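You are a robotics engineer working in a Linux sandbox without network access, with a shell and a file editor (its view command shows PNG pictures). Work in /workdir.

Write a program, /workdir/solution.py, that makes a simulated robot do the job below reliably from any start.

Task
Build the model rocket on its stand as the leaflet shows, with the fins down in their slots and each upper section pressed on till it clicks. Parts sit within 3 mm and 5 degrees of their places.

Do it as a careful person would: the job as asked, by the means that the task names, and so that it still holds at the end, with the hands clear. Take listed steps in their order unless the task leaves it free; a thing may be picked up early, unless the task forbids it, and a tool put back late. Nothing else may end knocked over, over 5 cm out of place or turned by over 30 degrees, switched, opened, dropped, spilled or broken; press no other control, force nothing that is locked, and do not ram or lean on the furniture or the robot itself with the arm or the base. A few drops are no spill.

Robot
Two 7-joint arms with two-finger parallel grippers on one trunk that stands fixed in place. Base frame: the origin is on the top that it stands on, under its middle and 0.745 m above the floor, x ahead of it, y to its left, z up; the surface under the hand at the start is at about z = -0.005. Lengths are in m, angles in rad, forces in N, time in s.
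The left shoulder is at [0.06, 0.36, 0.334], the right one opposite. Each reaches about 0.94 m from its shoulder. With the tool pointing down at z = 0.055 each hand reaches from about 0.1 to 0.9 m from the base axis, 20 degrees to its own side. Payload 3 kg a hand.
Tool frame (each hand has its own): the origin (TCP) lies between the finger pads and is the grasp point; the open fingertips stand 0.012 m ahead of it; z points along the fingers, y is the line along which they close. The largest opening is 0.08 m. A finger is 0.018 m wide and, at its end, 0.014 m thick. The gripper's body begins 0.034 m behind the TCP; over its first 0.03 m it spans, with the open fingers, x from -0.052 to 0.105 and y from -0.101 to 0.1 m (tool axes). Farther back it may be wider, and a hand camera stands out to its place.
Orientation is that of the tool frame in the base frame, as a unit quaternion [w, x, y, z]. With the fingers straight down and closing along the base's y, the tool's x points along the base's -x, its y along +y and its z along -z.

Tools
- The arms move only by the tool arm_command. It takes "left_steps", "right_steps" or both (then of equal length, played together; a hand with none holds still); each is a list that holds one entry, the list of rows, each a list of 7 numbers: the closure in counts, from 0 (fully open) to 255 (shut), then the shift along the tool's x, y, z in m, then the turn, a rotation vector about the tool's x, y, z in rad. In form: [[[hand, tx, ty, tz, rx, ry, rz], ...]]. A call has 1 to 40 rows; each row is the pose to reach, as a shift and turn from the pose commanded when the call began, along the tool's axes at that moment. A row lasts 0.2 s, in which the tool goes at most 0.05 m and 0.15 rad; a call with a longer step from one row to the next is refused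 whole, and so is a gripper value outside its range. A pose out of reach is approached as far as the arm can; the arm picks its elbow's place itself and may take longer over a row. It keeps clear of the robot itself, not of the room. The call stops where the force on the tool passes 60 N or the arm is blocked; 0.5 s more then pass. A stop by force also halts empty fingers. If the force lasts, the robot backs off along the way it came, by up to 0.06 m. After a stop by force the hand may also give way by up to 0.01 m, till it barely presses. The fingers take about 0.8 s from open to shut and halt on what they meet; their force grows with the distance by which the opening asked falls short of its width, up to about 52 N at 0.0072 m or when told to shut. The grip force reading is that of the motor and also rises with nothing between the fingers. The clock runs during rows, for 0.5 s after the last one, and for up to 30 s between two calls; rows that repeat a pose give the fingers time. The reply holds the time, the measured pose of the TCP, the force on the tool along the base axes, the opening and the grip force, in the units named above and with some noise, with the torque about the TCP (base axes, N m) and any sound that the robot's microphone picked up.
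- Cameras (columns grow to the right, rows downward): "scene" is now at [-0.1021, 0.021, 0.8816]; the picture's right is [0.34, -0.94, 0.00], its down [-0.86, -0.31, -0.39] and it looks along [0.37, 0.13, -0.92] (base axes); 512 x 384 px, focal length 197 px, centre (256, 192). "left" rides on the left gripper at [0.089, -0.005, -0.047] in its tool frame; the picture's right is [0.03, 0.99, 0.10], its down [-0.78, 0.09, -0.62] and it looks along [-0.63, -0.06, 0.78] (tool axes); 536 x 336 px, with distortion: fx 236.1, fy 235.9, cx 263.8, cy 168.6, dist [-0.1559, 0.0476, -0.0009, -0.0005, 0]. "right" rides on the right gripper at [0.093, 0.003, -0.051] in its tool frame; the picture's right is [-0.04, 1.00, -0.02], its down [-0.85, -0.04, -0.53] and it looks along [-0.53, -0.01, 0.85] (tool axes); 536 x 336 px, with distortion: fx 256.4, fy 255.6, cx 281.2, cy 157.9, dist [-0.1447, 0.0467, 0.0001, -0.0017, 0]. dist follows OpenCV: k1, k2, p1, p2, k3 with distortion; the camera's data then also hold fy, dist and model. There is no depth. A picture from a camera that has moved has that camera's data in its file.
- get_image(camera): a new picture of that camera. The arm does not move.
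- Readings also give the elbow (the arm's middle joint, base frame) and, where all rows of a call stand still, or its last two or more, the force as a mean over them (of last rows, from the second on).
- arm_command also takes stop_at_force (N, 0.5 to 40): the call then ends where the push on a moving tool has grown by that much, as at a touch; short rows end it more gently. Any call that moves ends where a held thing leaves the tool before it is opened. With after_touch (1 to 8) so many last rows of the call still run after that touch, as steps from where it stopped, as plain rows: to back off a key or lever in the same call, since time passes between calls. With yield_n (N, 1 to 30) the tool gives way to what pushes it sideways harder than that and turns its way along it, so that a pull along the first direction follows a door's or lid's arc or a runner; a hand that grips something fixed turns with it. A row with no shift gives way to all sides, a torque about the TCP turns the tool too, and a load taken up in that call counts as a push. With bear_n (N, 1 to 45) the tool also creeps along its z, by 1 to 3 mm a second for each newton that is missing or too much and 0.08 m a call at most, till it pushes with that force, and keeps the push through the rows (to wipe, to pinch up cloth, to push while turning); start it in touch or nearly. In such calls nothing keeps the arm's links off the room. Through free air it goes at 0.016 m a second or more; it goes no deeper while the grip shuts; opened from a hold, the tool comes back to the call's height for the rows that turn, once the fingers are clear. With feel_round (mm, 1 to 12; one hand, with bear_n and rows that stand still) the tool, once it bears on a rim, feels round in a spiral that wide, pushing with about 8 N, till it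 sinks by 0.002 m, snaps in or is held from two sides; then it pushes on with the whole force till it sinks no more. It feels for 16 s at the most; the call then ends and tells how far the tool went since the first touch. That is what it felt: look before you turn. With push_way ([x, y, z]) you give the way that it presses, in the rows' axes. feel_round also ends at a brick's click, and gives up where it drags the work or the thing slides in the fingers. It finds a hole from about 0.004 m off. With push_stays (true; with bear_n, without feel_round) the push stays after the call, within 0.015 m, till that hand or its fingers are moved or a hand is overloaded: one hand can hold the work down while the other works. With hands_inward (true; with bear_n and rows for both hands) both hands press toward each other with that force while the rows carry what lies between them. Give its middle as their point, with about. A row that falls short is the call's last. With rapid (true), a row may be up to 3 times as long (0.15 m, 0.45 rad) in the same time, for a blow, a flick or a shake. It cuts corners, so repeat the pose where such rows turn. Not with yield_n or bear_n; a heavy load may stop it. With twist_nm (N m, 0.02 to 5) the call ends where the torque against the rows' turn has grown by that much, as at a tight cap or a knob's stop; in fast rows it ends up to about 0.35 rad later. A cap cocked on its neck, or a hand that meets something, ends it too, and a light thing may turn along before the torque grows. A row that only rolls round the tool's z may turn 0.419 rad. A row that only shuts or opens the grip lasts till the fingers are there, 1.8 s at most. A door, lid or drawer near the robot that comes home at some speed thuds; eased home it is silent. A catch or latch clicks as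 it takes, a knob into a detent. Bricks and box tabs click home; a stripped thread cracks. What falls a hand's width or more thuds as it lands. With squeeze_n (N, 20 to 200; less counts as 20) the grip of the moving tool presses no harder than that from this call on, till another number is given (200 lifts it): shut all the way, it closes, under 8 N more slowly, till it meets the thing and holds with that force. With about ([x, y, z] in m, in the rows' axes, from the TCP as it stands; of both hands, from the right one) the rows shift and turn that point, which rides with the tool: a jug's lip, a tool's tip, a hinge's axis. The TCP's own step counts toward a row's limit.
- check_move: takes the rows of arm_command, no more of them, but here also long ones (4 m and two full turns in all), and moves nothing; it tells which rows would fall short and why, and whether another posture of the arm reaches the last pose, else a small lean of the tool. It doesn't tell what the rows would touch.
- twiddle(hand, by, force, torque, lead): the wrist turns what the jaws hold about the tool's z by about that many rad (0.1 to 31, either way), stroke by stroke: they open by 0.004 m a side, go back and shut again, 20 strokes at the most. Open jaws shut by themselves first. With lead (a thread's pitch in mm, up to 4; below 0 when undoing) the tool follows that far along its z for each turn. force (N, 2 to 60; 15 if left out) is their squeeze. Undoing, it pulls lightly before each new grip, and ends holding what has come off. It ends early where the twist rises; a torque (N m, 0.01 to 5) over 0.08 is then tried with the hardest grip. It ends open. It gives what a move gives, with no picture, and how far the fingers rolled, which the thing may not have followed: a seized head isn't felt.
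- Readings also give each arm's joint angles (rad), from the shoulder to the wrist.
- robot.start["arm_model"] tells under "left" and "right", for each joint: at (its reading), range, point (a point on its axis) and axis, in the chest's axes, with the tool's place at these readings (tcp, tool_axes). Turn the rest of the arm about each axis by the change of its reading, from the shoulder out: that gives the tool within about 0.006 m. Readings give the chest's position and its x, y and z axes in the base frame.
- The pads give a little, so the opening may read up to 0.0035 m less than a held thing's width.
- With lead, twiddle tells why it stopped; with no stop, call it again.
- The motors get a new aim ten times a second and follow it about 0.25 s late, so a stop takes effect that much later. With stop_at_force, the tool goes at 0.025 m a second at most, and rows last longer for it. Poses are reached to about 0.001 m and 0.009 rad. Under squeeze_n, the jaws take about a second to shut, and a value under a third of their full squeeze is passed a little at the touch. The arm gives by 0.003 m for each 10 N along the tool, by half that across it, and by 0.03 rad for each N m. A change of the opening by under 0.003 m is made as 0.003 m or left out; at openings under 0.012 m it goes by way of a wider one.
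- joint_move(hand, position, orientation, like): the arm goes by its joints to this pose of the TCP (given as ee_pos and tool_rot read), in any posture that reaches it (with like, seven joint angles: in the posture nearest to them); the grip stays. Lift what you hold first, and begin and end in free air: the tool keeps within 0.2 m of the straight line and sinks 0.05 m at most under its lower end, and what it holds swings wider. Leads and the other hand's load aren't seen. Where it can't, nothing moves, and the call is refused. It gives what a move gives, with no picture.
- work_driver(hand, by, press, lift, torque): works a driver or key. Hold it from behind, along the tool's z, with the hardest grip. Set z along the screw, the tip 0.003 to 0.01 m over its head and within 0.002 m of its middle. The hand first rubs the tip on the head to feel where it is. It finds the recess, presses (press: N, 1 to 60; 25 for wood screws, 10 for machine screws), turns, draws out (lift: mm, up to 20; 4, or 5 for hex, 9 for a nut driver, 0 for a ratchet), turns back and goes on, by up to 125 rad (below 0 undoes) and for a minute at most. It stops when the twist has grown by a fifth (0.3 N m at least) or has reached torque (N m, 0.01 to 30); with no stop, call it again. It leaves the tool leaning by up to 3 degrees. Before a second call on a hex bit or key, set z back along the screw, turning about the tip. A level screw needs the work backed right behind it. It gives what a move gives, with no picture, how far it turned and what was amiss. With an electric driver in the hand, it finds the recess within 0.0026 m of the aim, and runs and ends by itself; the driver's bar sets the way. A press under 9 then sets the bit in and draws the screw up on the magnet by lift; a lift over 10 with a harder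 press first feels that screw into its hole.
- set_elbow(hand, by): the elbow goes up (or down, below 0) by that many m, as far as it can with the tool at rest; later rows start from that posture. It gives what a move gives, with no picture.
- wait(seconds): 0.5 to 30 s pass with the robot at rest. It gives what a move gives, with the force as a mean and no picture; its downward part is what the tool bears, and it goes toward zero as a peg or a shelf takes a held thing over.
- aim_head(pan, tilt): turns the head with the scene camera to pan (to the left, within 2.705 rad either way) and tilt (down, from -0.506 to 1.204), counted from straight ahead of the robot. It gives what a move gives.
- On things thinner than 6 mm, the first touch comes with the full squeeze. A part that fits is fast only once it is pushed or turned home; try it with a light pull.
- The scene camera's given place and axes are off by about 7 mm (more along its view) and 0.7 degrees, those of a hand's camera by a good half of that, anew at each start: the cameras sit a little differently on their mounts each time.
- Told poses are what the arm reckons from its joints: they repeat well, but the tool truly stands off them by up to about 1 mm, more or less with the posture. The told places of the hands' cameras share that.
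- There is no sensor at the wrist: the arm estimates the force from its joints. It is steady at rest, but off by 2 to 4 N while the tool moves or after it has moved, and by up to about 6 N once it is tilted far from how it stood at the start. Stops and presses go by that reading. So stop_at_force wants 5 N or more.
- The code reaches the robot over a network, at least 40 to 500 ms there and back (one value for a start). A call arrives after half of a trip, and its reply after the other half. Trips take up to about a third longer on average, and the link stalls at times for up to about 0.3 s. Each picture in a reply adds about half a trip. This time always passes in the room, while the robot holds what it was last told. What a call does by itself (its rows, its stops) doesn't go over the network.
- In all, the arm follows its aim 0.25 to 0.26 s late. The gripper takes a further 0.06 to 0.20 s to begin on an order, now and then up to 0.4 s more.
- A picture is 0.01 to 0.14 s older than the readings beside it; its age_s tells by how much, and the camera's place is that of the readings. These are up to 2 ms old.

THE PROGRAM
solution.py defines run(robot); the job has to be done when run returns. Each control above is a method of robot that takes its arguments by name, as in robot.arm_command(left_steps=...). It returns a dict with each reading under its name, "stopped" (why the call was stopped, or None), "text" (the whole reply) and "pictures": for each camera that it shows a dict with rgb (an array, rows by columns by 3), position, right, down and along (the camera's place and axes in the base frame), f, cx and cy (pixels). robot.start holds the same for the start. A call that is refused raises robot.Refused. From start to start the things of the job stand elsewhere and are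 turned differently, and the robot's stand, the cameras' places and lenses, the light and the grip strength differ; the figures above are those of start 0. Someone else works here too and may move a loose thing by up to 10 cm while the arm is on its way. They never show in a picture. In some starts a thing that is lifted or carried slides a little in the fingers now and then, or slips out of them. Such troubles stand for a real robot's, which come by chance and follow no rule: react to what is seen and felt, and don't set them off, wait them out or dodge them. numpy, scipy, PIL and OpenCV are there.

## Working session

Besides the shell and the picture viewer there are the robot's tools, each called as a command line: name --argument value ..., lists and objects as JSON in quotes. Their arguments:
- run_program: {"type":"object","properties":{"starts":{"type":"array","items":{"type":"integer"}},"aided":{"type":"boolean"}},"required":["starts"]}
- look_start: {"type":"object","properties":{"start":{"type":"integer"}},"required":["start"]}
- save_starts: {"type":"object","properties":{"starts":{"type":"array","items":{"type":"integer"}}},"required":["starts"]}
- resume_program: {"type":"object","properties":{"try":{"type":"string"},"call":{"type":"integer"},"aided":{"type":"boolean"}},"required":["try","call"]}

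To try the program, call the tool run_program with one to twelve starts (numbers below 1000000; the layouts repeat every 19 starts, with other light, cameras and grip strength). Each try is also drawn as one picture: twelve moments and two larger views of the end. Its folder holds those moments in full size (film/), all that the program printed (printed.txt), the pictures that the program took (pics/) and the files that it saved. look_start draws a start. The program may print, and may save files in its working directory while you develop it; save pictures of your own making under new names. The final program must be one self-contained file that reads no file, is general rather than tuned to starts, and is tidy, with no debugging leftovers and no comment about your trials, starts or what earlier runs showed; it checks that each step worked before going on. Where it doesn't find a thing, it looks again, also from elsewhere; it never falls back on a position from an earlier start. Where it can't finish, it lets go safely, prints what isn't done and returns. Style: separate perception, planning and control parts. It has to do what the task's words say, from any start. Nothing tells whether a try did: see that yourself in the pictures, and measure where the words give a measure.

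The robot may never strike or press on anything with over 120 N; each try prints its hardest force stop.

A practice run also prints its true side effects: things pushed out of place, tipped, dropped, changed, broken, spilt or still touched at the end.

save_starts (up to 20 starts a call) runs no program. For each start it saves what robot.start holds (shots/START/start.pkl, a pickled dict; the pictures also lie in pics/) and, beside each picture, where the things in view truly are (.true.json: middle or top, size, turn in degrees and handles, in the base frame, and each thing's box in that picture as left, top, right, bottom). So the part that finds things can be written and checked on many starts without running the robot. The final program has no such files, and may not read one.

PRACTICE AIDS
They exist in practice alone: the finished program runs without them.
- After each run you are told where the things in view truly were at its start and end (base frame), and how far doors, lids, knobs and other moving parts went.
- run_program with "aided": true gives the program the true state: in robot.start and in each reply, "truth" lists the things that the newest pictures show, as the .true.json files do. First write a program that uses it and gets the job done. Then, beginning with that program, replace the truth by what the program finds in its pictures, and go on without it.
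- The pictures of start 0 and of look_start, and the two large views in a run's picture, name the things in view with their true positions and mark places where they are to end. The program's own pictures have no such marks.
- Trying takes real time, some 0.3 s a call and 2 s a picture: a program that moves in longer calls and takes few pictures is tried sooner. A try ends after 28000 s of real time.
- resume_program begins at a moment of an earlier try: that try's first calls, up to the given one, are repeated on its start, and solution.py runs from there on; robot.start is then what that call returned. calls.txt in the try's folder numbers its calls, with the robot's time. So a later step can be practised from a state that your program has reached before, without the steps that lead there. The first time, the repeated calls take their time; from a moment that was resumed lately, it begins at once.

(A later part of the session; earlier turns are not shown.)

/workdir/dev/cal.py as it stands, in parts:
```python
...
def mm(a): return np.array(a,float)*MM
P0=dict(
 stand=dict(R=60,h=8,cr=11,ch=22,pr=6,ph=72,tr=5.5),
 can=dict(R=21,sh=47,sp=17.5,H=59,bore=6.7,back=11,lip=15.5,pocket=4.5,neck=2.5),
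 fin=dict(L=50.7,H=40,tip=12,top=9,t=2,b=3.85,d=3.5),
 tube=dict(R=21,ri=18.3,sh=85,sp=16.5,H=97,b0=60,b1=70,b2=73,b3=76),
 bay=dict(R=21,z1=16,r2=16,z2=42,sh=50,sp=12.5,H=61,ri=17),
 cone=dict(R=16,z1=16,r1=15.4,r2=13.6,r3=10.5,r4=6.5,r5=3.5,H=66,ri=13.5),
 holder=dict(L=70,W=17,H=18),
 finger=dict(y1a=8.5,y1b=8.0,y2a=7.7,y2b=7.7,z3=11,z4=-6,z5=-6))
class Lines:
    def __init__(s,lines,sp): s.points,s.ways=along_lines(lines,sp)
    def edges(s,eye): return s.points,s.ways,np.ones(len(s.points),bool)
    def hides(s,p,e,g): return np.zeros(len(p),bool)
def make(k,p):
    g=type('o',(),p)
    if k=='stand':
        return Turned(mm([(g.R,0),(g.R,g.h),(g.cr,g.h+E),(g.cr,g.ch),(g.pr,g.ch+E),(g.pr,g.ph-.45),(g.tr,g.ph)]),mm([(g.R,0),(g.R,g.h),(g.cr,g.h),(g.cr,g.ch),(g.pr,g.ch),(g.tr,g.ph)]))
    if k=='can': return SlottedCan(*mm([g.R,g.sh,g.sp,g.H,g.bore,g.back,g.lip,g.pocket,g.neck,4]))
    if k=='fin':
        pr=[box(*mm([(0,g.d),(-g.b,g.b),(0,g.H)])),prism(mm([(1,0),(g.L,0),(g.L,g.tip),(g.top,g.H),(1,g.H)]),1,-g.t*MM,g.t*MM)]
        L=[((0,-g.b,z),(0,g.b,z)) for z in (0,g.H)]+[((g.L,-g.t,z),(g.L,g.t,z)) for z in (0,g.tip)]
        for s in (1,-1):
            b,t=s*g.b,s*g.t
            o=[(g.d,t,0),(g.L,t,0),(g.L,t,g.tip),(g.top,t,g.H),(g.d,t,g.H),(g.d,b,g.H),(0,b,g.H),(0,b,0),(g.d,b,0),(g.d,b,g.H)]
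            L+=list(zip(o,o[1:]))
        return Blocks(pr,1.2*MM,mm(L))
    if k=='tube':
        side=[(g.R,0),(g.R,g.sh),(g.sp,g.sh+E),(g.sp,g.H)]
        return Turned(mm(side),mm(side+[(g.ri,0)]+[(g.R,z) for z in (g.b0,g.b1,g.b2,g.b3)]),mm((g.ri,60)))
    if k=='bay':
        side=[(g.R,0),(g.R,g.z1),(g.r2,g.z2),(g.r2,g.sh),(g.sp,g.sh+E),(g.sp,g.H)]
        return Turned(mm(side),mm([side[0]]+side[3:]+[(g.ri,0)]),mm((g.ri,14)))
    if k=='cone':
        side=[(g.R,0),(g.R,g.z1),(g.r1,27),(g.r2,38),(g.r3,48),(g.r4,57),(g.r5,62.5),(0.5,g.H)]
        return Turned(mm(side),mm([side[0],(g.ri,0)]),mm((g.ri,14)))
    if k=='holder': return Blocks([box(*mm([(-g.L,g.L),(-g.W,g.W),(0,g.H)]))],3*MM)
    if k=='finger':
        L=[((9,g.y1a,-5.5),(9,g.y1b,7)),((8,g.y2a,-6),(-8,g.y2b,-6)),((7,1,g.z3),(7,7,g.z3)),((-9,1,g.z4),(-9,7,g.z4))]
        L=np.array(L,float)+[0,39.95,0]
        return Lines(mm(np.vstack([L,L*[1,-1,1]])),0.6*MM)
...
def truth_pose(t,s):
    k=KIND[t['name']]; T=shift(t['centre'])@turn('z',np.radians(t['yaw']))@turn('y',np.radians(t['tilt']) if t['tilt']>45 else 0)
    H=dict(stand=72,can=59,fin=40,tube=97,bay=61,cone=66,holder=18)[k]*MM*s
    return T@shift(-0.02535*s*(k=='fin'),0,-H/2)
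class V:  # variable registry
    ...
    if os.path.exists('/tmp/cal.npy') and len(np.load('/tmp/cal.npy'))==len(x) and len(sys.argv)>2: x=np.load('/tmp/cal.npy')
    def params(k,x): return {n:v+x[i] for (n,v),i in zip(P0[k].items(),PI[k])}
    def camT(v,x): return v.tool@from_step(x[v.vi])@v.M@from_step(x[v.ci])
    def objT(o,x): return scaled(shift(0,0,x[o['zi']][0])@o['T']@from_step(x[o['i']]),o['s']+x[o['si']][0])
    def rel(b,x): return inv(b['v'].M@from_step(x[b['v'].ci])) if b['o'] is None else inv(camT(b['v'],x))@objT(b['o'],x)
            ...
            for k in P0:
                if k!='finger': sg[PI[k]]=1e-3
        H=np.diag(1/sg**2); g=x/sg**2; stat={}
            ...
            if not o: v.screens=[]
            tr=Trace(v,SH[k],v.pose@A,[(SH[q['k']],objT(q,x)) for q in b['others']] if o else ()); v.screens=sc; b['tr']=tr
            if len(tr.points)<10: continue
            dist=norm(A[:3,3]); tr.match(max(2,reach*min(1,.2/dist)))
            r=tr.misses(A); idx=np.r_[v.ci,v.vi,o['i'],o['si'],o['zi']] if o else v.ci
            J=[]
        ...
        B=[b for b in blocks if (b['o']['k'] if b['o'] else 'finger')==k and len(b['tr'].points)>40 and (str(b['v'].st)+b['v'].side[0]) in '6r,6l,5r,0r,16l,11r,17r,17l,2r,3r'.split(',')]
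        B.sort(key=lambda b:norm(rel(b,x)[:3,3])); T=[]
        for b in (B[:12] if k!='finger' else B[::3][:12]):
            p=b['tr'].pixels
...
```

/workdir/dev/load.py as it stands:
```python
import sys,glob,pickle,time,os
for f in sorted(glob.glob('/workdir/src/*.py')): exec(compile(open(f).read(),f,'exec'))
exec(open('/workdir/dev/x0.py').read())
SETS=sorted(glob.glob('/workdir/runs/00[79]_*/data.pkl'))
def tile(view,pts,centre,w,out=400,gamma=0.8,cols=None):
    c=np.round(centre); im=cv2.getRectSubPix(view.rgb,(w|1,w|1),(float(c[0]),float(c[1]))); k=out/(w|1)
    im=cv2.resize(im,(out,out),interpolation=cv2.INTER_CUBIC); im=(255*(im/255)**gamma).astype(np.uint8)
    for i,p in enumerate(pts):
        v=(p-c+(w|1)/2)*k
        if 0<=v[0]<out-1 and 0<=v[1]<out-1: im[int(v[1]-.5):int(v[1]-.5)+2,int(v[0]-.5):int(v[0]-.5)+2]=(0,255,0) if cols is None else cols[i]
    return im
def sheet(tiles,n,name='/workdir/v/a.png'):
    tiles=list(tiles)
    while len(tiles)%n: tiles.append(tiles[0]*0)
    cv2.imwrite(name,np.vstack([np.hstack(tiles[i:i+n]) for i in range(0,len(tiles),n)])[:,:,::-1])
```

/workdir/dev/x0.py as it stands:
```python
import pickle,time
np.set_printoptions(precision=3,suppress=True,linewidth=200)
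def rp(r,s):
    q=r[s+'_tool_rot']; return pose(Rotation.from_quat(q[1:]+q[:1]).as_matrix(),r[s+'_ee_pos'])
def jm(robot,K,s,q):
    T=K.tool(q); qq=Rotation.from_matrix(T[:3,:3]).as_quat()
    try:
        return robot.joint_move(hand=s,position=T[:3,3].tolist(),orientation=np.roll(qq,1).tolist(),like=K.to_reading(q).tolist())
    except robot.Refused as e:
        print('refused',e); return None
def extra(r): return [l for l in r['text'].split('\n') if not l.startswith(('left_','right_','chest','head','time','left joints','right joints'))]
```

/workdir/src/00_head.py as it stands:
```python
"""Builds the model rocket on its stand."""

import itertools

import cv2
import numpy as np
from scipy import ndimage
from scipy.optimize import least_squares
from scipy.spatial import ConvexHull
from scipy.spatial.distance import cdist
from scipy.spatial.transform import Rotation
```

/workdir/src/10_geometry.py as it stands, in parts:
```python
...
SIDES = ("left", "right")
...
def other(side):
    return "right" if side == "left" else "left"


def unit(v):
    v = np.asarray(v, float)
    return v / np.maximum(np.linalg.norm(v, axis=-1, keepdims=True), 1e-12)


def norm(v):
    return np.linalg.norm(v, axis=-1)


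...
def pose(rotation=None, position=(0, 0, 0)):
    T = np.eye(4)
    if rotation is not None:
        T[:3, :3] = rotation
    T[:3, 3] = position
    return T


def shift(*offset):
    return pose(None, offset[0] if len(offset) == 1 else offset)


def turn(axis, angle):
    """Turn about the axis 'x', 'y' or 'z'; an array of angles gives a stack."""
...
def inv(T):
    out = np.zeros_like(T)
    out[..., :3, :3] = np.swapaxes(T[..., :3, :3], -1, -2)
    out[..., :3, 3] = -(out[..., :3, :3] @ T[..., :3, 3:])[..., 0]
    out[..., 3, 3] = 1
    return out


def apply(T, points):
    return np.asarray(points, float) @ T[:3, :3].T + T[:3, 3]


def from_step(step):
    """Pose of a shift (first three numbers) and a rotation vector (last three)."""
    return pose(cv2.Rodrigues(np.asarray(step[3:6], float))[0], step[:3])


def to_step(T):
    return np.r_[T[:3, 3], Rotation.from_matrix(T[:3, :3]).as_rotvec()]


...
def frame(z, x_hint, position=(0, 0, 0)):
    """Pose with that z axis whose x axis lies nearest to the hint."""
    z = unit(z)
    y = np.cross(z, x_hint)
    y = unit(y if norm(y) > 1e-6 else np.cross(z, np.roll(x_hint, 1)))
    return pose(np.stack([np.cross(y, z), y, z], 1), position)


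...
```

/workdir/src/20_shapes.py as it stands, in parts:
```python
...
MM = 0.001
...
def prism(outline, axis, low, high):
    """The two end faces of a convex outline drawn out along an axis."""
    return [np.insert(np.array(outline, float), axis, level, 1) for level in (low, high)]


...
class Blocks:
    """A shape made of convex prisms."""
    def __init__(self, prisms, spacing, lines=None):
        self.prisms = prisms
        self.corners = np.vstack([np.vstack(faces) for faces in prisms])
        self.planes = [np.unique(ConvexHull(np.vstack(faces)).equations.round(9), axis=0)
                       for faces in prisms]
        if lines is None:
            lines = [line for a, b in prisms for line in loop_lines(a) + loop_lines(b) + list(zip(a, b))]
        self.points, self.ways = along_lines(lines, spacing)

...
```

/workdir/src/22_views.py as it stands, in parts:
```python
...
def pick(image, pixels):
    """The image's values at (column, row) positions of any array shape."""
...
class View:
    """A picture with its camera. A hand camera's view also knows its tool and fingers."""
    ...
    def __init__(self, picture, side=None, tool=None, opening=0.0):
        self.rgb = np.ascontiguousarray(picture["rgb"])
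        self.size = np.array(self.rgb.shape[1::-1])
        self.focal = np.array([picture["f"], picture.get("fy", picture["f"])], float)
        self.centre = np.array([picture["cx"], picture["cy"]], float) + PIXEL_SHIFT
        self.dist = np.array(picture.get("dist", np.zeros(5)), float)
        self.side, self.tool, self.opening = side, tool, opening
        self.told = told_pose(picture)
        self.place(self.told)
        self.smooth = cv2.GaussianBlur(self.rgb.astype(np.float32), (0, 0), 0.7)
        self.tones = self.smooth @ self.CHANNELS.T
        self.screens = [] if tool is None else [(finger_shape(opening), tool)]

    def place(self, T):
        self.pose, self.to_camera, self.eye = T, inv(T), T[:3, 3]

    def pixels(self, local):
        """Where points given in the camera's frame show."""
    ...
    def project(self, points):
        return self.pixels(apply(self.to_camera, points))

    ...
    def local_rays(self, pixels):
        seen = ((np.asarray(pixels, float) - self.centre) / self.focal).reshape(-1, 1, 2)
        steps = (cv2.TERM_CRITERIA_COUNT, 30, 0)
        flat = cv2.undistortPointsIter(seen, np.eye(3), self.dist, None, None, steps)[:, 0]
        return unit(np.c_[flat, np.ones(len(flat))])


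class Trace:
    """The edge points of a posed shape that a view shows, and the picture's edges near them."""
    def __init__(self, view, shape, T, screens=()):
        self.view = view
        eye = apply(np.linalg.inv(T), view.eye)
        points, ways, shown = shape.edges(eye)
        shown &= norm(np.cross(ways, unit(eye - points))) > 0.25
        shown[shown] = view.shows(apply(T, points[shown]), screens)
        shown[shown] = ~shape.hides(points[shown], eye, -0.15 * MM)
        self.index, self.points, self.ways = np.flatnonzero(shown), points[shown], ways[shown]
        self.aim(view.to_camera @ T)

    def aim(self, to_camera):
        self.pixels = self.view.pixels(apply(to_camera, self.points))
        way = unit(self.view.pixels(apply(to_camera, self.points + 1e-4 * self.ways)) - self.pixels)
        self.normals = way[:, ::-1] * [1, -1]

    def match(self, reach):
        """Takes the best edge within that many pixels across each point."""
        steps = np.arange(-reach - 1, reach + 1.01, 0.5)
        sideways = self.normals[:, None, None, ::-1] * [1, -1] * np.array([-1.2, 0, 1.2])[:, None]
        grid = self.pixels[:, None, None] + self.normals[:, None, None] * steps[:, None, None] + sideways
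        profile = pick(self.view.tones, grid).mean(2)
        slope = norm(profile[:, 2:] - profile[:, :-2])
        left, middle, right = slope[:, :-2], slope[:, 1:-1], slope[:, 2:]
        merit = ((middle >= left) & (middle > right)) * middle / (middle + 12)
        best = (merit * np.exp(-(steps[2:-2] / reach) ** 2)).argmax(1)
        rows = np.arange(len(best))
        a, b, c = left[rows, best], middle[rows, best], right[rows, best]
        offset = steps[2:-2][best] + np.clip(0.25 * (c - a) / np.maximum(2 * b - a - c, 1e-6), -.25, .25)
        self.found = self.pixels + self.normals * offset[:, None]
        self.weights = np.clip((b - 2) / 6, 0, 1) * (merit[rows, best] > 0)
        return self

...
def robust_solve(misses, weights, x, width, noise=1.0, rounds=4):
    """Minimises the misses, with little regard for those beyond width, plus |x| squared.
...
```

View /workdir/v/cal_stand.png

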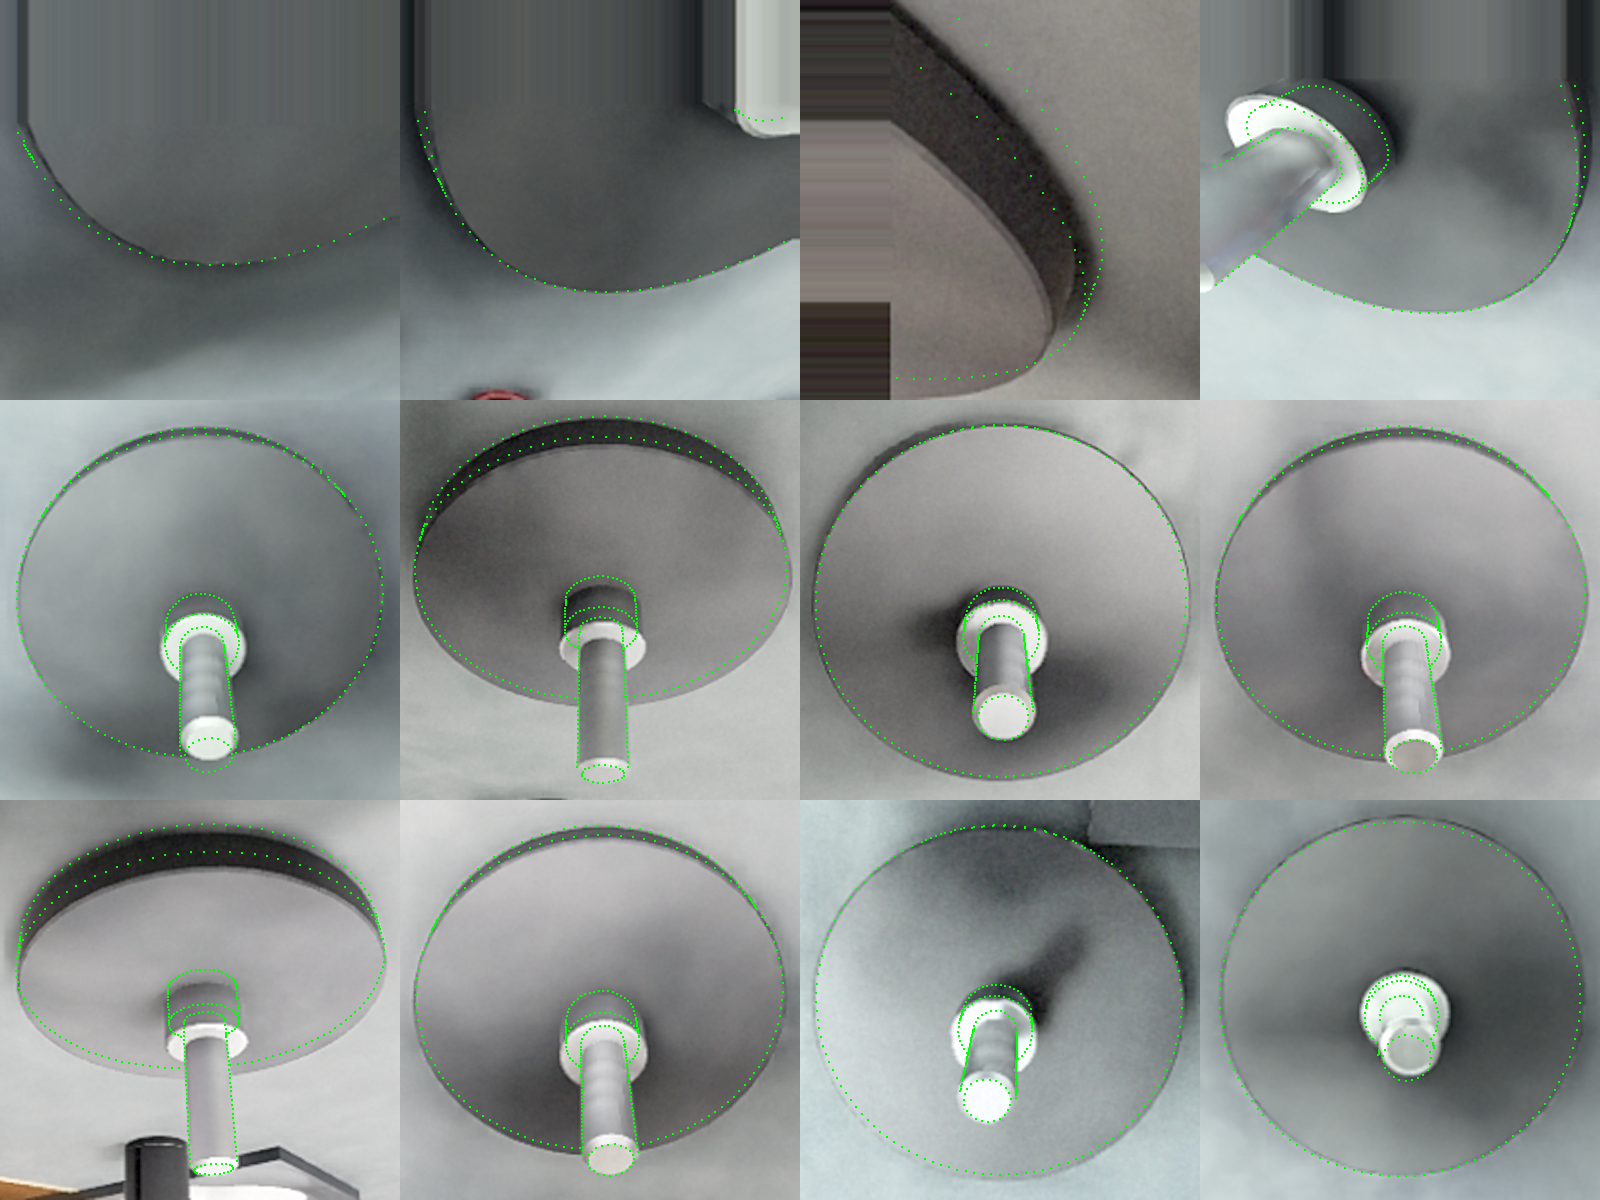

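View /workdir/v/cal_can.png

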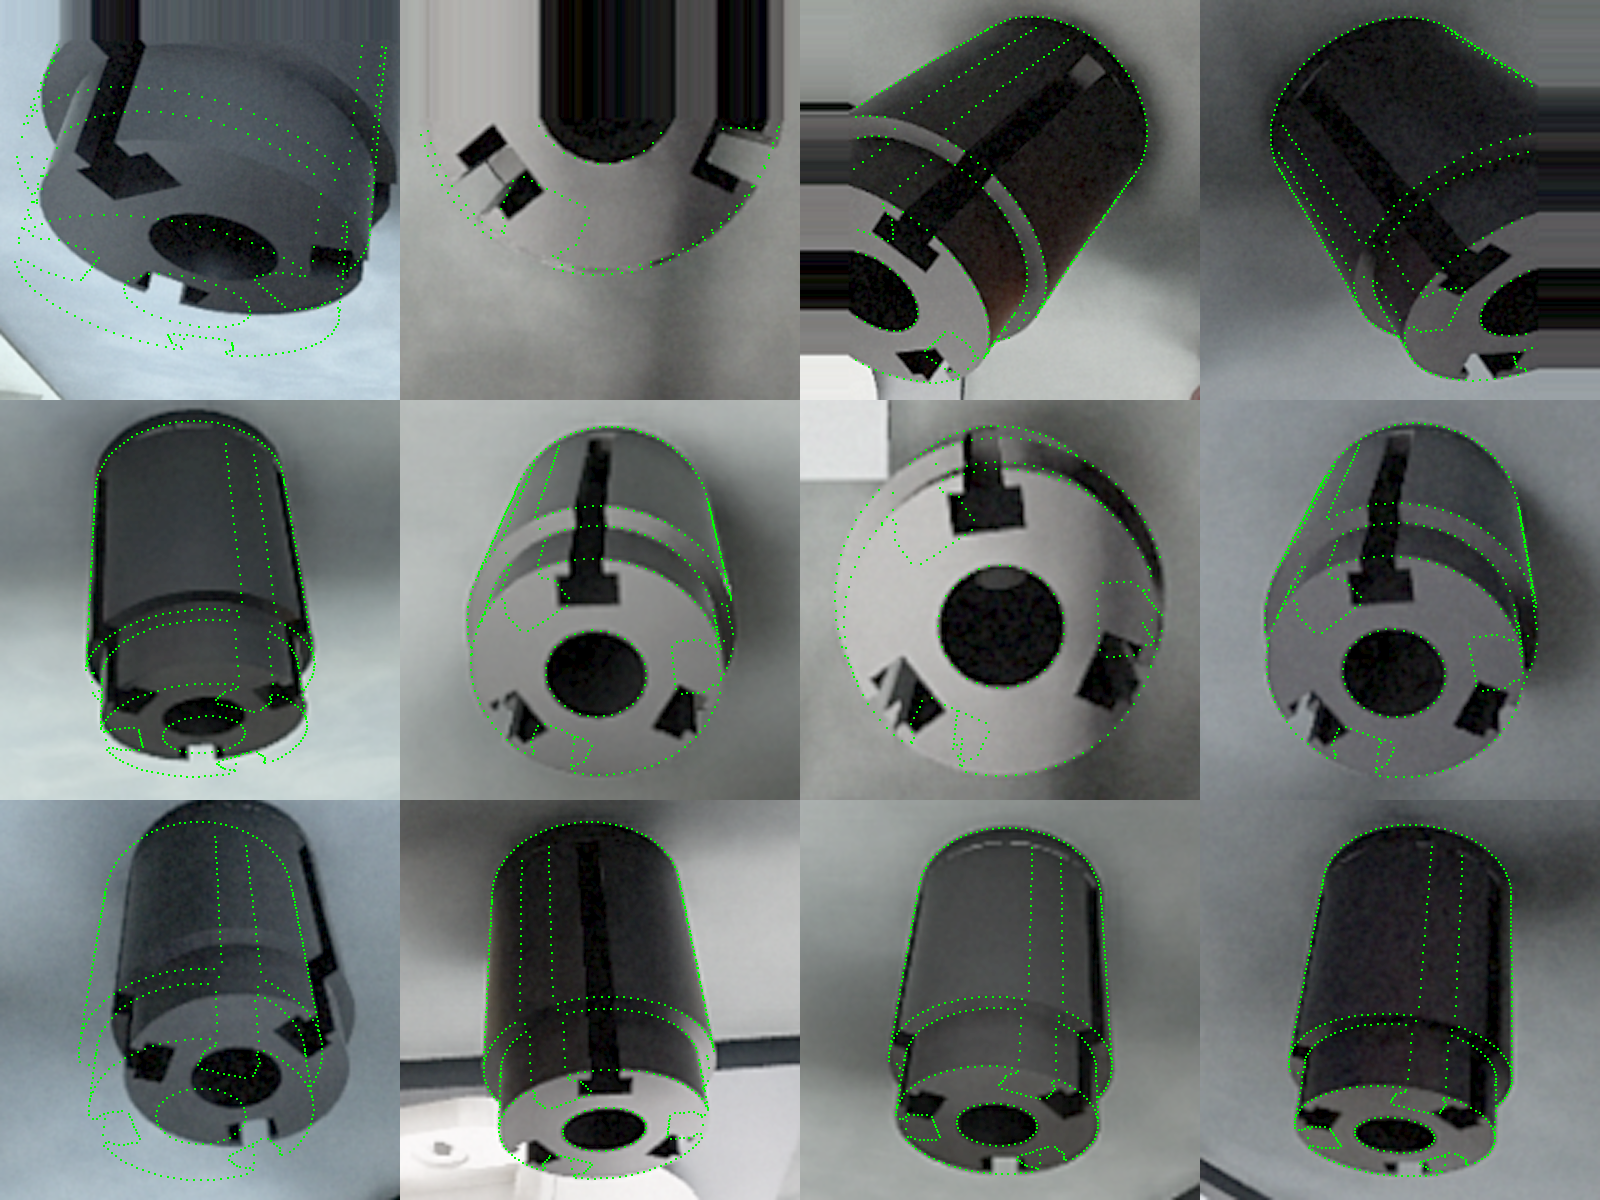

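View /workdir/v/cal_tube.png

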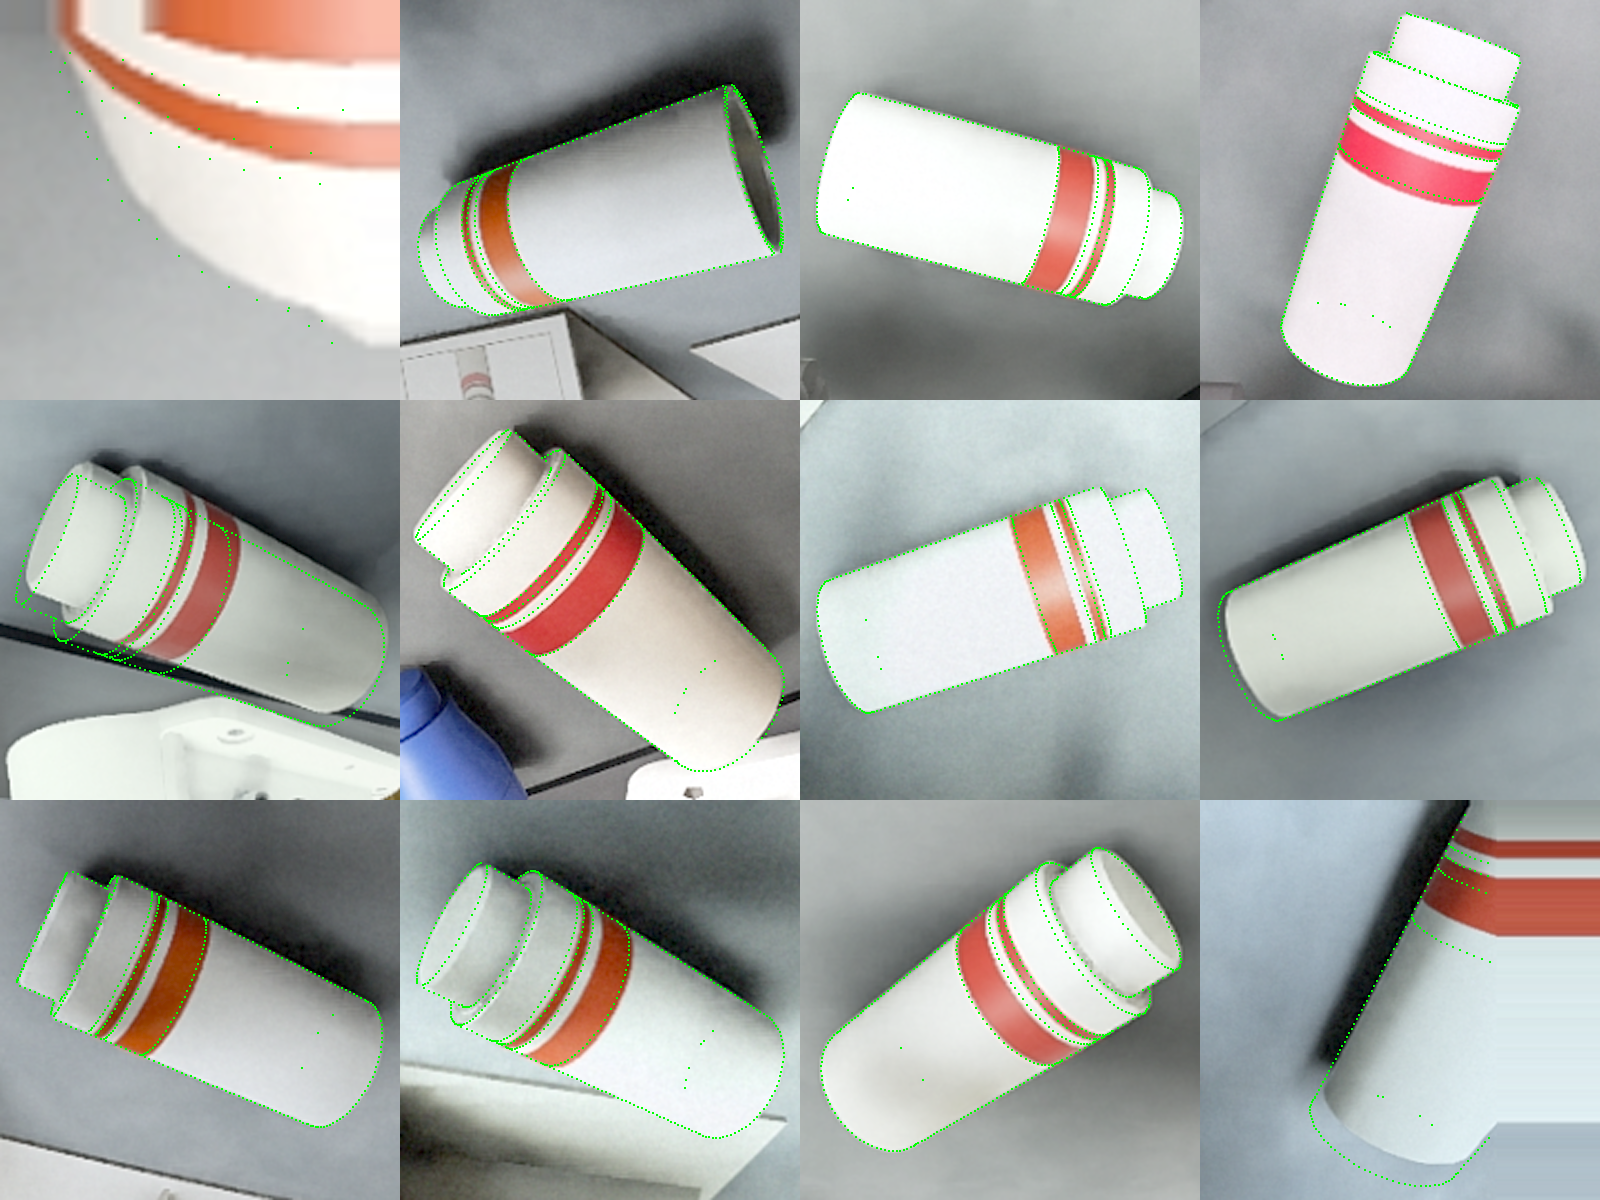

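```bash
cd /workdir && python3 - <<'EOF'
import re
s=open('src/22_views.py').read()
s=s.replace('''    def place(self, T):''','''    @functools.cached_property
    def grain(self):
        """Each pixel's edge direction as a vector of the doubled angle, up to 1 long."""
        gx, gy = (cv2.Sobel(self.tones, cv2.CV_32F, i, 1 - i) / 8 for i in (1, 0))
        xx, yy, xy = (gx * gx).sum(2), (gy * gy).sum(2), (gx * gy).sum(2)
        field = np.dstack([xx - yy, 2 * xy]) / (xx + yy + 16)[..., None]
        return cv2.GaussianBlur(field, (0, 0), 0.7)

    def place(self, T):''')
s=s.replace('''    def match(self, reach):''','''    def support(self, offsets, most=120):
        """How well the picture's edges run along the points, for each shift in the base frame."""
        some = slice(None, None, len(self.points) // most + 1)
        local, pixels, (nx, ny) = self.local[some], self.pixels[some], self.normals[some].T
        rates = [(self.view.pixels(local + 1e-4 * way) - pixels).ravel() for way in self.view.pose[:3, :3]]
        grain = pick(self.view.grain, pixels + (offsets @ rates / 1e-4).reshape(len(offsets), -1, 2))
        return grain.reshape(len(offsets), -1) @ np.c_[nx * nx - ny * ny, 2 * nx * ny].ravel() / len(nx)

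    def match(self, reach):''')
s=s.replace('''        self.aim(view.to_camera @ T)

    def aim(self, to_camera):
        self.pixels = self.view.pixels(apply(to_camera, self.points))
        way = unit(self.view.pixels(apply(to_camera, self.points + 1e-4 * self.ways)) - self.pixels)
''','''        self.local = apply(view.to_camera @ T, self.points)
        self.pixels = view.pixels(self.local)
        way = unit(view.project(apply(T, self.points + 1e-4 * self.ways)) - self.pixels)
''')
s=s.replace("np.array([picture[\"cx\"], picture[\"cy\"]], float) + PIXEL_SHIFT","np.array([picture[\"cx\"], picture[\"cy\"]], float) - 0.5")
open('src/22_views.py','w').write(s)
s=open('src/00_head.py').read().replace('import itertools','import functools\nimport itertools'); open('src/00_head.py','w').write(s)
s=open('src/10_geometry.py').read()
s+='''def lattice(reach, step):
    """Offsets on a grid that reaches so far along x, y and z, the smallest first."""
    axes = [np.arange(-round(r / step), round(r / step) + 1) * step for r in reach]
    offsets = np.stack(np.meshgrid(*axes, indexing="ij"), -1).reshape(-1, 3)
    return offsets[np.argsort(norm(offsets), kind="stable")]


'''
open('src/10_geometry.py','w').write(s)
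EOF
cat > src/21_tmp.py <<'EOF'
def mm(values):
    return np.array(values, float) * MM
@functools.lru_cache(maxsize=8)
def finger_shape(opening):
    w=opening/2/MM
    out=[]
    for s in (1,-1):
        out+= [prism(np.array([(s*(w+y),z) for y,z in o])*MM,0,-x*MM,x*MM) for o,x in (([(0,12),(14,12),(15,-6),(0,-6)],9),([(8,-6),(17,-6),(27,-24),(27,-36),(17,-36),(15,-20)],10.5))]
    return Blocks(out,1)
def pad_lines(opening):
    L=mm([((9,9.2,-5.5),(9,9.15,7)),((8,7.73,-6),(-8,7.73,-6)),((7,1,11.1),(7,7,11.1)),((-9,1,-5.25),(-9,7,-5.25))])+[0,opening/2,0]
    return Blocks([],0.6*MM,np.vstack([L,L*[1,-1,1]]))
EOF
sed -i 's/self.corners = np.vstack(\[np.vstack(faces) for faces in prisms\])/self.corners = np.array([corner for faces in prisms for corner in np.vstack(faces)])/' src/20_shapes.py
cat > src/23_calib.py <<'EOF'
# ======================================================================================
# PERCEPTION: how a hand camera truly sits on its gripper
# ======================================================================================

def matched_rays(views):
    """For each pair of views, the rays to the features that both of them show."""
    finder, features = cv2.SIFT_create(1500, contrastThreshold=0.02), []
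    for view in views:
        spots, marks = finder.detectAndCompute(cv2.cvtColor(view.rgb, cv2.COLOR_RGB2GRAY), None)
        if len(spots) > 10:
            features.append((view, view.local_rays([np.subtract(s.pt, 0.25) for s in spots]), marks))
    pairs = []
    for (a, rays_a, marks_a), (b, rays_b, marks_b) in itertools.combinations(features, 2):
        good = [(m.queryIdx, m.trainIdx) for m, n in cv2.BFMatcher().knnMatch(marks_a, marks_b, 2)
                if m.distance < 0.75 * n.distance]
        if good and norm(a.eye - b.eye) > 0.05:
            i, j = np.transpose(good)
            pairs.append((a, b, rays_a[i], rays_b[j]))
    return pairs


def ray_gaps(pair, mount):
    """By how many pixels each two matched rays miss each other."""
    a, b, rays_a, rays_b = pair
    A, B = a.tool @ mount, b.tool @ mount
    u, v, base = rays_a @ A[:3, :3].T, rays_b @ B[:3, :3].T, unit(B[:3, 3] - A[:3, 3])
    across_u, across_v = np.cross(base, u), np.cross(base, v)
    return a.focal[0] * np.sum(across_u * v, 1) / np.hypot(norm(across_u), norm(across_v))


def calibrate_mount(views):
    """The camera's pose in the tool frame, from its own finger pads and from features of the room."""
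    spread = np.array([0.003] * 3 + [0.006] * 3)
    told = inv(views[0].tool) @ views[0].told
    blend = View(dict(views[0].picture, rgb=np.mean([view.rgb for view in views], 0)))
    pads, pairs = pad_lines(views[0].opening), matched_rays(views)

    def mount(x):
        return told @ from_step(x * spread)

    def misses(x):
        return np.concatenate([trace.misses(inv(mount(x)))] + [ray_gaps(p, mount(x)) for p in pairs])

    blend.place(told)
    offsets = lattice([0.009] * 3, 0.00075)
    merit = Trace(blend, pads, np.eye(4)).support(offsets) - (norm(offsets) / 0.03) ** 2
    x = np.r_[-offsets[merit.argmax()] @ told[:3, :3], 0, 0, 0] / spread
    for width in (3, 2, 1.5, 1, 1, 0.7):
        blend.place(mount(x))
        trace = Trace(blend, pads, np.eye(4)).match(max(width, 2))
        weights = np.concatenate([trace.weights] + [np.full(len(p[2]), 0.5) for p in pairs])
        x = robust_solve(misses, weights, x, width, 0.5)[0]
    return mount(x)


EOF
cat > dev/t1.py <<'EOF'
exec(open('/workdir/dev/load.py').read())
cal=pickle.load(open('dev/cal.pkl','rb')); out={}; D=[]
for f in SETS:
    st=int(f.split('start')[1].split('/')[0]); d=pickle.load(open(f,'rb'))
    for s in SIDES:
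        V=[View(e['pic'],s,rp(e['read'],s),0.0799) for e in d if e['side']==s and e['tag'] in('raised','survey')]
        t=time.time(); M=calibrate_mount(V); told=inv(V[0].tool)@V[0].told
        x=to_step(inv(told)@M); out[st,s]=x; D.append((x-cal[st]['cam'][s])*1000)
        print(st,s[0],(x*1000).round(1),D[-1].round(1),sum((abs(ray_gaps(p,M))<1).sum() for p in matched_rays(V)),round(time.time()-t,1))
pickle.dump(out,open('dev/mounts.pkl','wb')); print(np.median(D,0),np.median(np.abs(D),0))
EOF
sed -i 's/        self.rgb = np.ascontiguousarray(picture\["rgb"\])/        self.picture, self.rgb = picture, np.ascontiguousarray(picture["rgb"])/' src/22_views.py; python3 dev/t1.py
```

```text
0 l [-1.6 -3.2  0.1 -2.1 -9.7  6.6] [ 0.1 -0.6  0.1 -2.4 -1.4  1.3] 287 0.7
0 r [-3.7  4.6 -0.7 -0.8 -3.6  3.7] [-0.7  3.5 -0.2  6.3 -2.   6.7] 312 0.5
1 l [-2.2 -4.  -7.2 -2.2 -8.7 -0.1] [-1.6 -2.3 -5.2  2.8 -6.7  3.1] 445 0.6
1 r [ 2.6 -1.8  0.9  4.9 -7.  -2. ] [ 0.3 -0.2  0.1 -1.7 -2.1  0.4] 178 0.7
6 l [ 3.3 -2.5  3.9  0.1  2.7 -4.6] [ 1.9 -1.8  1.5 -3.4 -1.9 -2.6] 188 0.6
6 r [ 3.   3.3 -0.4  1.7 -3.2  0.1] [ 1.3  2.2 -0.5  2.9 -1.5  0.3] 353 0.5
10 l [ 1.8 -1.5  1.3  3.8 -4.9 -4. ] [ 0.1 -0.  -0.2  0.4 -1.1 -0.2] 180 0.6
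10 r [-1.  -1.7 -6.1 -1.8 -3.5 -3.9] [-0.3  0.  -0.5  0.1  1.6 -1.2] 420 0.7
11 l [-1.6  5.2  6.1 -6.4 -2.1 -5.6] [-1.6  6.6  4.4  5.6  1.8 -0.5] 88 0.5
11 r [ 1.  -0.7 -0.2  2.4 -1.2  7.5] [-0.2 -0.1  0.   1.6  2.6  1.4] 308 0.5
13 l [ 2.4 -0.4 -1.3  5.8 -5.7  0.2] [-0.3 -0.1 -0.2  0.1  0.7 -1.3] 152 0.6
13 r [ 1.6 -0.9 -5.2  1.2 -0.1 -2.8] [ 0.6 -0.5 -0.8 -0.3 -1.9 -0.2] 376 0.6
14 l [  1.6   2.3  -5.4  -6.3  -2.2 -10.3] [ 0.   2.5 -3.3  3.1  0.9  0.3] 273 0.6
14 r [ 0.5  1.6 -1.3  1.7  4.7  9.3] [-0.   0.1  0.5 -0.9  0.5  0.7] 391 0.6
16 l [-0.1 -1.   4.2 -0.7 -2.  -0.1] [ 0.4 -1.3  1.4 -1.  -1.2  2.1] 193 0.5
16 r [-2.2  0.5  2.9 -0.6  6.1 -4. ] [-0.  -0.   0.2 -0.3  0.9 -0.3] 619 0.6
17 l [-2.6 -1.7  3.7 -0.1 -3.6 -2.8] [ 0.   0.1  0.2 -0.9 -1.8 -0.1] 100 0.5
17 r [ 1.  -1.4  1.   3.7  5.6 -2.3] [-0.2  0.3 -0.3  2.7  3.  -1.2] 312 0.7
2 l [-2.5  1.5 -6.6  5.9 -1.7  2.5] [-0.2  0.5 -1.2  0.7 -0.1 -0.6] 353 0.6
2 r [-0.4  1.8 -2.5  3.1  2.8  5.4] [ 0.3  0.5 -0.2  2.6 -2.5  0.5] 411 0.7
3 l [ 1.5 -2.6 -2.1  0.2 -1.8 -1.6] [ 0.3 -0.3  0.3 -4.7 -1.5  0.4] 231 0.5
3 r [-6.   3.5  0.4  9.  -2.7  0.6] [-7.1  5.1  0.2 14.2  5.4 11.3] 248 0.7
5 l [ 0.3 -3.  -6.8  4.1 -0.9 -4.7] [ 2.1 -2.  -4.4 -2.  -3.3 -1.9] 190 0.6
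5 r [-3.3 -3.9  4.8 -5.1  1.9 -2.6] [-0.2 -2.   2.7 -3.8 -1.7 -2. ] 399 0.6
8 l [ 0.8 -3.4  0.5 -1.3  4.  -7.5] [-0.1 -0.6  0.1 -4.7  0.3 -2.1] 149 0.5
8 r [ 1.8 -3.7  4.4 -6.2  3.1 -4.9] [-0.6 -1.5  1.8 -4.   1.5 -2.9] 758 0.6
[-0.048 -0.062  0.037 -0.11  -1.176 -0.159] [0.314 0.553 0.397 2.528 1.682 1.169]
```

```bash
cd /workdir && python3 - <<'EOF'
s=open('dev/cal.py').read()
a=s.index('P0=dict('); b=s.index('class Lines')
s=s[:a]+'''P0=dict(
 stand=dict(R=60,h=14.5,cr=12,ch=30,pr=6.7,ph=72,tr=6.2,cr2=13),
 can=dict(R=21,sh=47,sp=18,H=59,bore=7.2,back=10.7,lip=15.3,pocket=4.3,neck=2.4),
 fin=dict(L=50.7,H=40,tip=13.5,top=11.5,t=2,b=3.85,d=4),
 tube=dict(R=21,ri=18.5,sh=85,sp=16.5,H=97,b0=58.8,b1=68.5,b2=71.8,b3=74.8),
 bay=dict(R=21,z1=22,r2=16,z2=42,sh=50,sp=12.8,H=61,ri=17),
 cone=dict(R=16,z1=18,r1=15.4,r2=13.8,r3=11.6,r4=8.6,r5=5.5,H=66.5,ri=13.5),
 holder=dict(L=70,W=17,H=18),
 finger=dict(y1a=9.2,y1b=9.15,y2a=7.7,y2b=7.7,z3=11.1,z4=-5.25))
'''+s[b:]
s=s.replace("(g.cr,g.h),(g.cr,g.ch),(g.pr,g.ch),(g.tr,g.ph)]","(g.cr,g.h),(g.cr2,g.ch),(g.pr,g.ch),(g.tr,g.ph)]")
s=s.replace("    return T@shift(-0.02535","    if k=='can': T=T@turn('z',CANYAW)\n    return T@shift(-0.02535")
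s=s.replace("E=1e-3","E=1e-3; CANYAW=np.radians(float(os.environ.get('CY',-30)))")
s=s.replace('''            tr=Trace(v,SH[k],v.pose@A,[(SH[q['k']],objT(q,x)) for q in b['others']] if o else ()); v.screens=sc; b['tr']=tr
            if len(tr.points)<10: continue
            dist=norm(A[:3,3]); tr.match(max(2,reach*min(1,.2/dist)))
''','''            scr=[(SH[q['k']],objT(q,x)) for q in b['others']] if o else ()
            tr=Trace(v,SH[k],v.pose@A,scr)
            if reach>4 and len(tr.points)>=10:
                off=lattice([.009,.009,0],.0006)@frame((v.pose@A)[:3,3]-v.eye,[1,0,0])[:3,:3].T if o else lattice([.006]*3,.00075)
                tr=Trace(v,SH[k],shift(off[(tr.support(off)-(norm(off)/.04)**2).argmax()])@v.pose@A,scr)
            v.screens=sc; b['tr']=tr
            if len(tr.points)<10: continue
            dist=norm(A[:3,3]); tr.match(max(2,min(reach,3)*min(1,.2/dist)))
''')
s=s.replace("if k!='finger': sg[PI[k]]=1e-3","sg[PI[k]]=1e-3")
s=s.replace("    def params(k,x)","""    else:
        mo=pickle.load(open('/workdir/dev/mounts.pkl','rb'))
    def params(k,x)""")
s=s.replace("B.sort(key=lambda b:norm(rel(b,x)[:3,3])); T=[]","B=[b for b in B if k=='finger' or (b['tr'].pixels.min()>6 and (b['v'].size-b['tr'].pixels).min()>7)]; B.sort(key=lambda b:norm(rel(b,x)[:3,3])); T=[]")
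s=s.replace("B[:12] if k!='finger' else B[::3][:12]","B[:8] if k!='finger' else B[::4][:8]")
open('dev/cal.py','w').write(s)
EOF
time python3 dev/cal.py "[(12,0),(8,0),(5,0),(4,0),(3,1),(3,1),(3,1),(2,1),(2,1),(2,1)]"; python3 -c "
import cv2,numpy as np
cv2.imwrite('v/a.png',np.vstack([cv2.imread(f'v/cal_{k}.png') for k in ('stand','can')]))
cv2.imwrite('v/b.png',np.vstack([cv2.imread(f'v/cal_{k}.png') for k in ('fin','finger')]))
cv2.imwrite('v/c.png',np.vstack([cv2.imread(f'v/cal_{k}.png') for k in ('bay','cone')]))"
```

```text
0 12 {'finger': 6.94, 'stand': 3.96, 'fin': 3.9, 'bay': 3.17, 'cone': 3.71, 'can': 4.53, 'tube': 4.33, 'holder': 4.6} 18
1 8 {'finger': 0.5, 'stand': 0.61, 'fin': 0.49, 'bay': 0.43, 'cone': 0.46, 'can': 0.4, 'tube': 0.41, 'holder': 0.61} 15
2 5 {'finger': 0.36, 'stand': 0.51, 'fin': 0.4, 'bay': 0.36, 'cone': 0.26, 'can': 0.27, 'tube': 0.38, 'holder': 0.49} 14
3 4 {'finger': 0.35, 'stand': 0.54, 'fin': 0.38, 'bay': 0.33, 'cone': 0.26, 'can': 0.24, 'tube': 0.36, 'holder': 0.46} 9
4 3 {'finger': 0.34, 'stand': 0.52, 'fin': 0.36, 'bay': 0.33, 'cone': 0.24, 'can': 0.23, 'tube': 0.33, 'holder': 0.45} 9
5 3 {'finger': 0.33, 'stand': 0.43, 'fin': 0.21, 'bay': 0.29, 'cone': 0.23, 'can': 0.19, 'tube': 0.21, 'holder': 0.37} 9
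6 3 {'finger': 0.34, 'stand': 0.4, 'fin': 0.18, 'bay': 0.28, 'cone': 0.23, 'can': 0.19, 'tube': 0.2, 'holder': 0.36} 9
7 2 {'finger': 0.33, 'stand': 0.39, 'fin': 0.17, 'bay': 0.28, 'cone': 0.23, 'can': 0.17, 'tube': 0.19, 'holder': 0.34} 9
8 2 {'finger': 0.33, 'stand': 0.37, 'fin': 0.16, 'bay': 0.28, 'cone': 0.22, 'can': 0.17, 'tube': 0.18, 'holder': 0.35} 8
9 2 {'finger': 0.32, 'stand': 0.37, 'fin': 0.16, 'bay': 0.27, 'cone': 0.22, 'can': 0.17, 'tube': 0.18, 'holder': 0.35} 9
stand R=60.19, h=14.77, cr=12.67, ch=30.58, pr=6.90, ph=71.72, tr=5.65, cr2=13.02  sd [0.03 0.04 0.03 0.05 0.02 0.06 0.03 0.02]
can R=21.00, sh=46.66, sp=18.04, H=58.75, bore=7.23, back=11.13, lip=15.99, pocket=4.24, neck=2.38  sd [0.   0.04 0.01 0.04 0.01 0.02 0.03 0.02 0.01]
fin L=50.75, H=39.10, tip=14.80, top=12.61, t=2.09, b=3.92, d=4.22  sd [0.03 0.06 0.06 0.04 0.01 0.01 0.02]
tube R=21.21, ri=18.60, sh=85.08, sp=16.46, H=96.89, b0=58.25, b1=67.98, b2=71.29, b3=74.08  sd [0.01 0.06 0.05 0.03 0.06 0.04 0.04 0.04 0.04]
bay R=21.00, z1=22.22, r2=16.03, z2=42.26, sh=50.06, sp=12.93, H=60.30, ri=17.01  sd [0.02 0.16 0.02 0.17 0.04 0.02 0.04 0.04]
cone R=15.93, z1=20.37, r1=15.40, r2=13.74, r3=11.53, r4=8.53, r5=5.42, H=66.75, ri=14.34  sd [0.02 0.73 0.04 0.04 0.04 0.05 0.07 0.11 0.05]
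holder L=70.00, W=16.98, H=17.08  sd [0.   0.02 0.04]
finger y1a=9.29, y1b=9.26, y2a=7.85, y2b=7.84, z3=11.12, z4=-5.28  sd [0.03 0.03 0.07 0.07 0.07 0.07]
0 s 0.9583 0.9495 z 0.0005 [-1.478 -2.694 -0.289 -0.199 -9.426  6.609] [-3.996  4.671 -0.815 -0.252 -2.322  3.725]
1 s 1.0500 1.0397 z 0.0010 [-2.348 -4.291 -6.991 -5.119 -6.597  0.763] [ 2.601 -1.911  0.747  3.772 -7.263 -1.284]
6 s 0.9917 0.9813 z 0.0010 [ 3.699 -2.618  3.771 -1.303  0.904 -1.759] [ 2.821  3.268 -0.527  1.814 -3.001  1.132]
10 s 0.9833 0.9801 z 0.0001 [ 1.738 -1.663  1.237  3.012 -3.232 -3.749] [-0.641 -1.927 -5.83  -2.665 -5.322 -2.398]
11 s 0.9750 0.9712 z 0.0011 [-1.551  4.915  5.859 -7.364 -1.438 -5.986] [ 1.069 -0.665 -0.357  0.449 -2.533  5.783]
13 s 1.0250 1.0185 z 0.0006 [ 2.765 -0.51  -1.189  4.81  -7.01   1.749] [ 1.532 -1.025 -5.233 -0.403  0.949 -2.488]
14 s 1.0583 1.0523 z 0.0013 [  1.531   2.306  -5.921  -6.942  -3.765 -11.202] [ 0.55   1.395 -1.98   2.457  4.63   8.897]
16 s 1.0000 0.9981 z 0.0009 [-0.498 -1.042  4.312 -1.49  -1.174 -2.001] [-2.228  0.511  2.518  0.623  5.006 -4.393]
17 s 0.9667 0.9636 z 0.0003 [-2.554 -1.952  3.504 -0.536 -3.193 -2.921] [ 1.157 -1.865  1.148  0.47   2.369 -0.747]
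2 s 0.9583 0.9522 z 0.0005 [-2.33   1.616 -6.762  5.872 -2.48   2.304] [-0.748  1.262 -2.519  0.583  5.917  4.913]
3 s 1.0500 1.0469 z -0.0007 [ 1.566 -2.667 -2.458  1.927 -2.953  0.66 ] [-5.567  3.213  0.309  4.422 -6.631  0.815]
5 s 0.9833 0.9763 z 0.0004 [ 0.568 -3.063 -6.681  5.762 -2.613 -4.566] [-3.03  -3.74   4.686 -3.143  1.057 -2.81 ]
8 s 0.9917 0.9872 z 0.0011 [ 0.732 -3.07   0.249  3.026  4.324 -6.918] [ 2.111 -3.292  3.869 -3.361  3.681 -3.054]
view nuisance rms [0.272 0.286 0.278 0.25  0.194 0.205]
bad [(0, 'r', 'holder', 0.78), (1, 'l', 'f', 1.15), (1, 'l', 'f', 0.71), (1, 'l', 'holder', 1.08), (1, 'l', 'holder', 0.89), (10, 'r', 'holder', 1.06), (13, 'l', 'holder', 1.02), (14, 'r', 'f', 0.74), (14, 'r', 'stand', 0.9), (17, 'l', 'f', 0.96), (2, 'r', 'f', 0.76), (5, 'r', 'tube', 1.28), (8, 'r', 'f', 0.9)]
real	1m50.749s
user	2m9.200s
sys	0m2.578s
```

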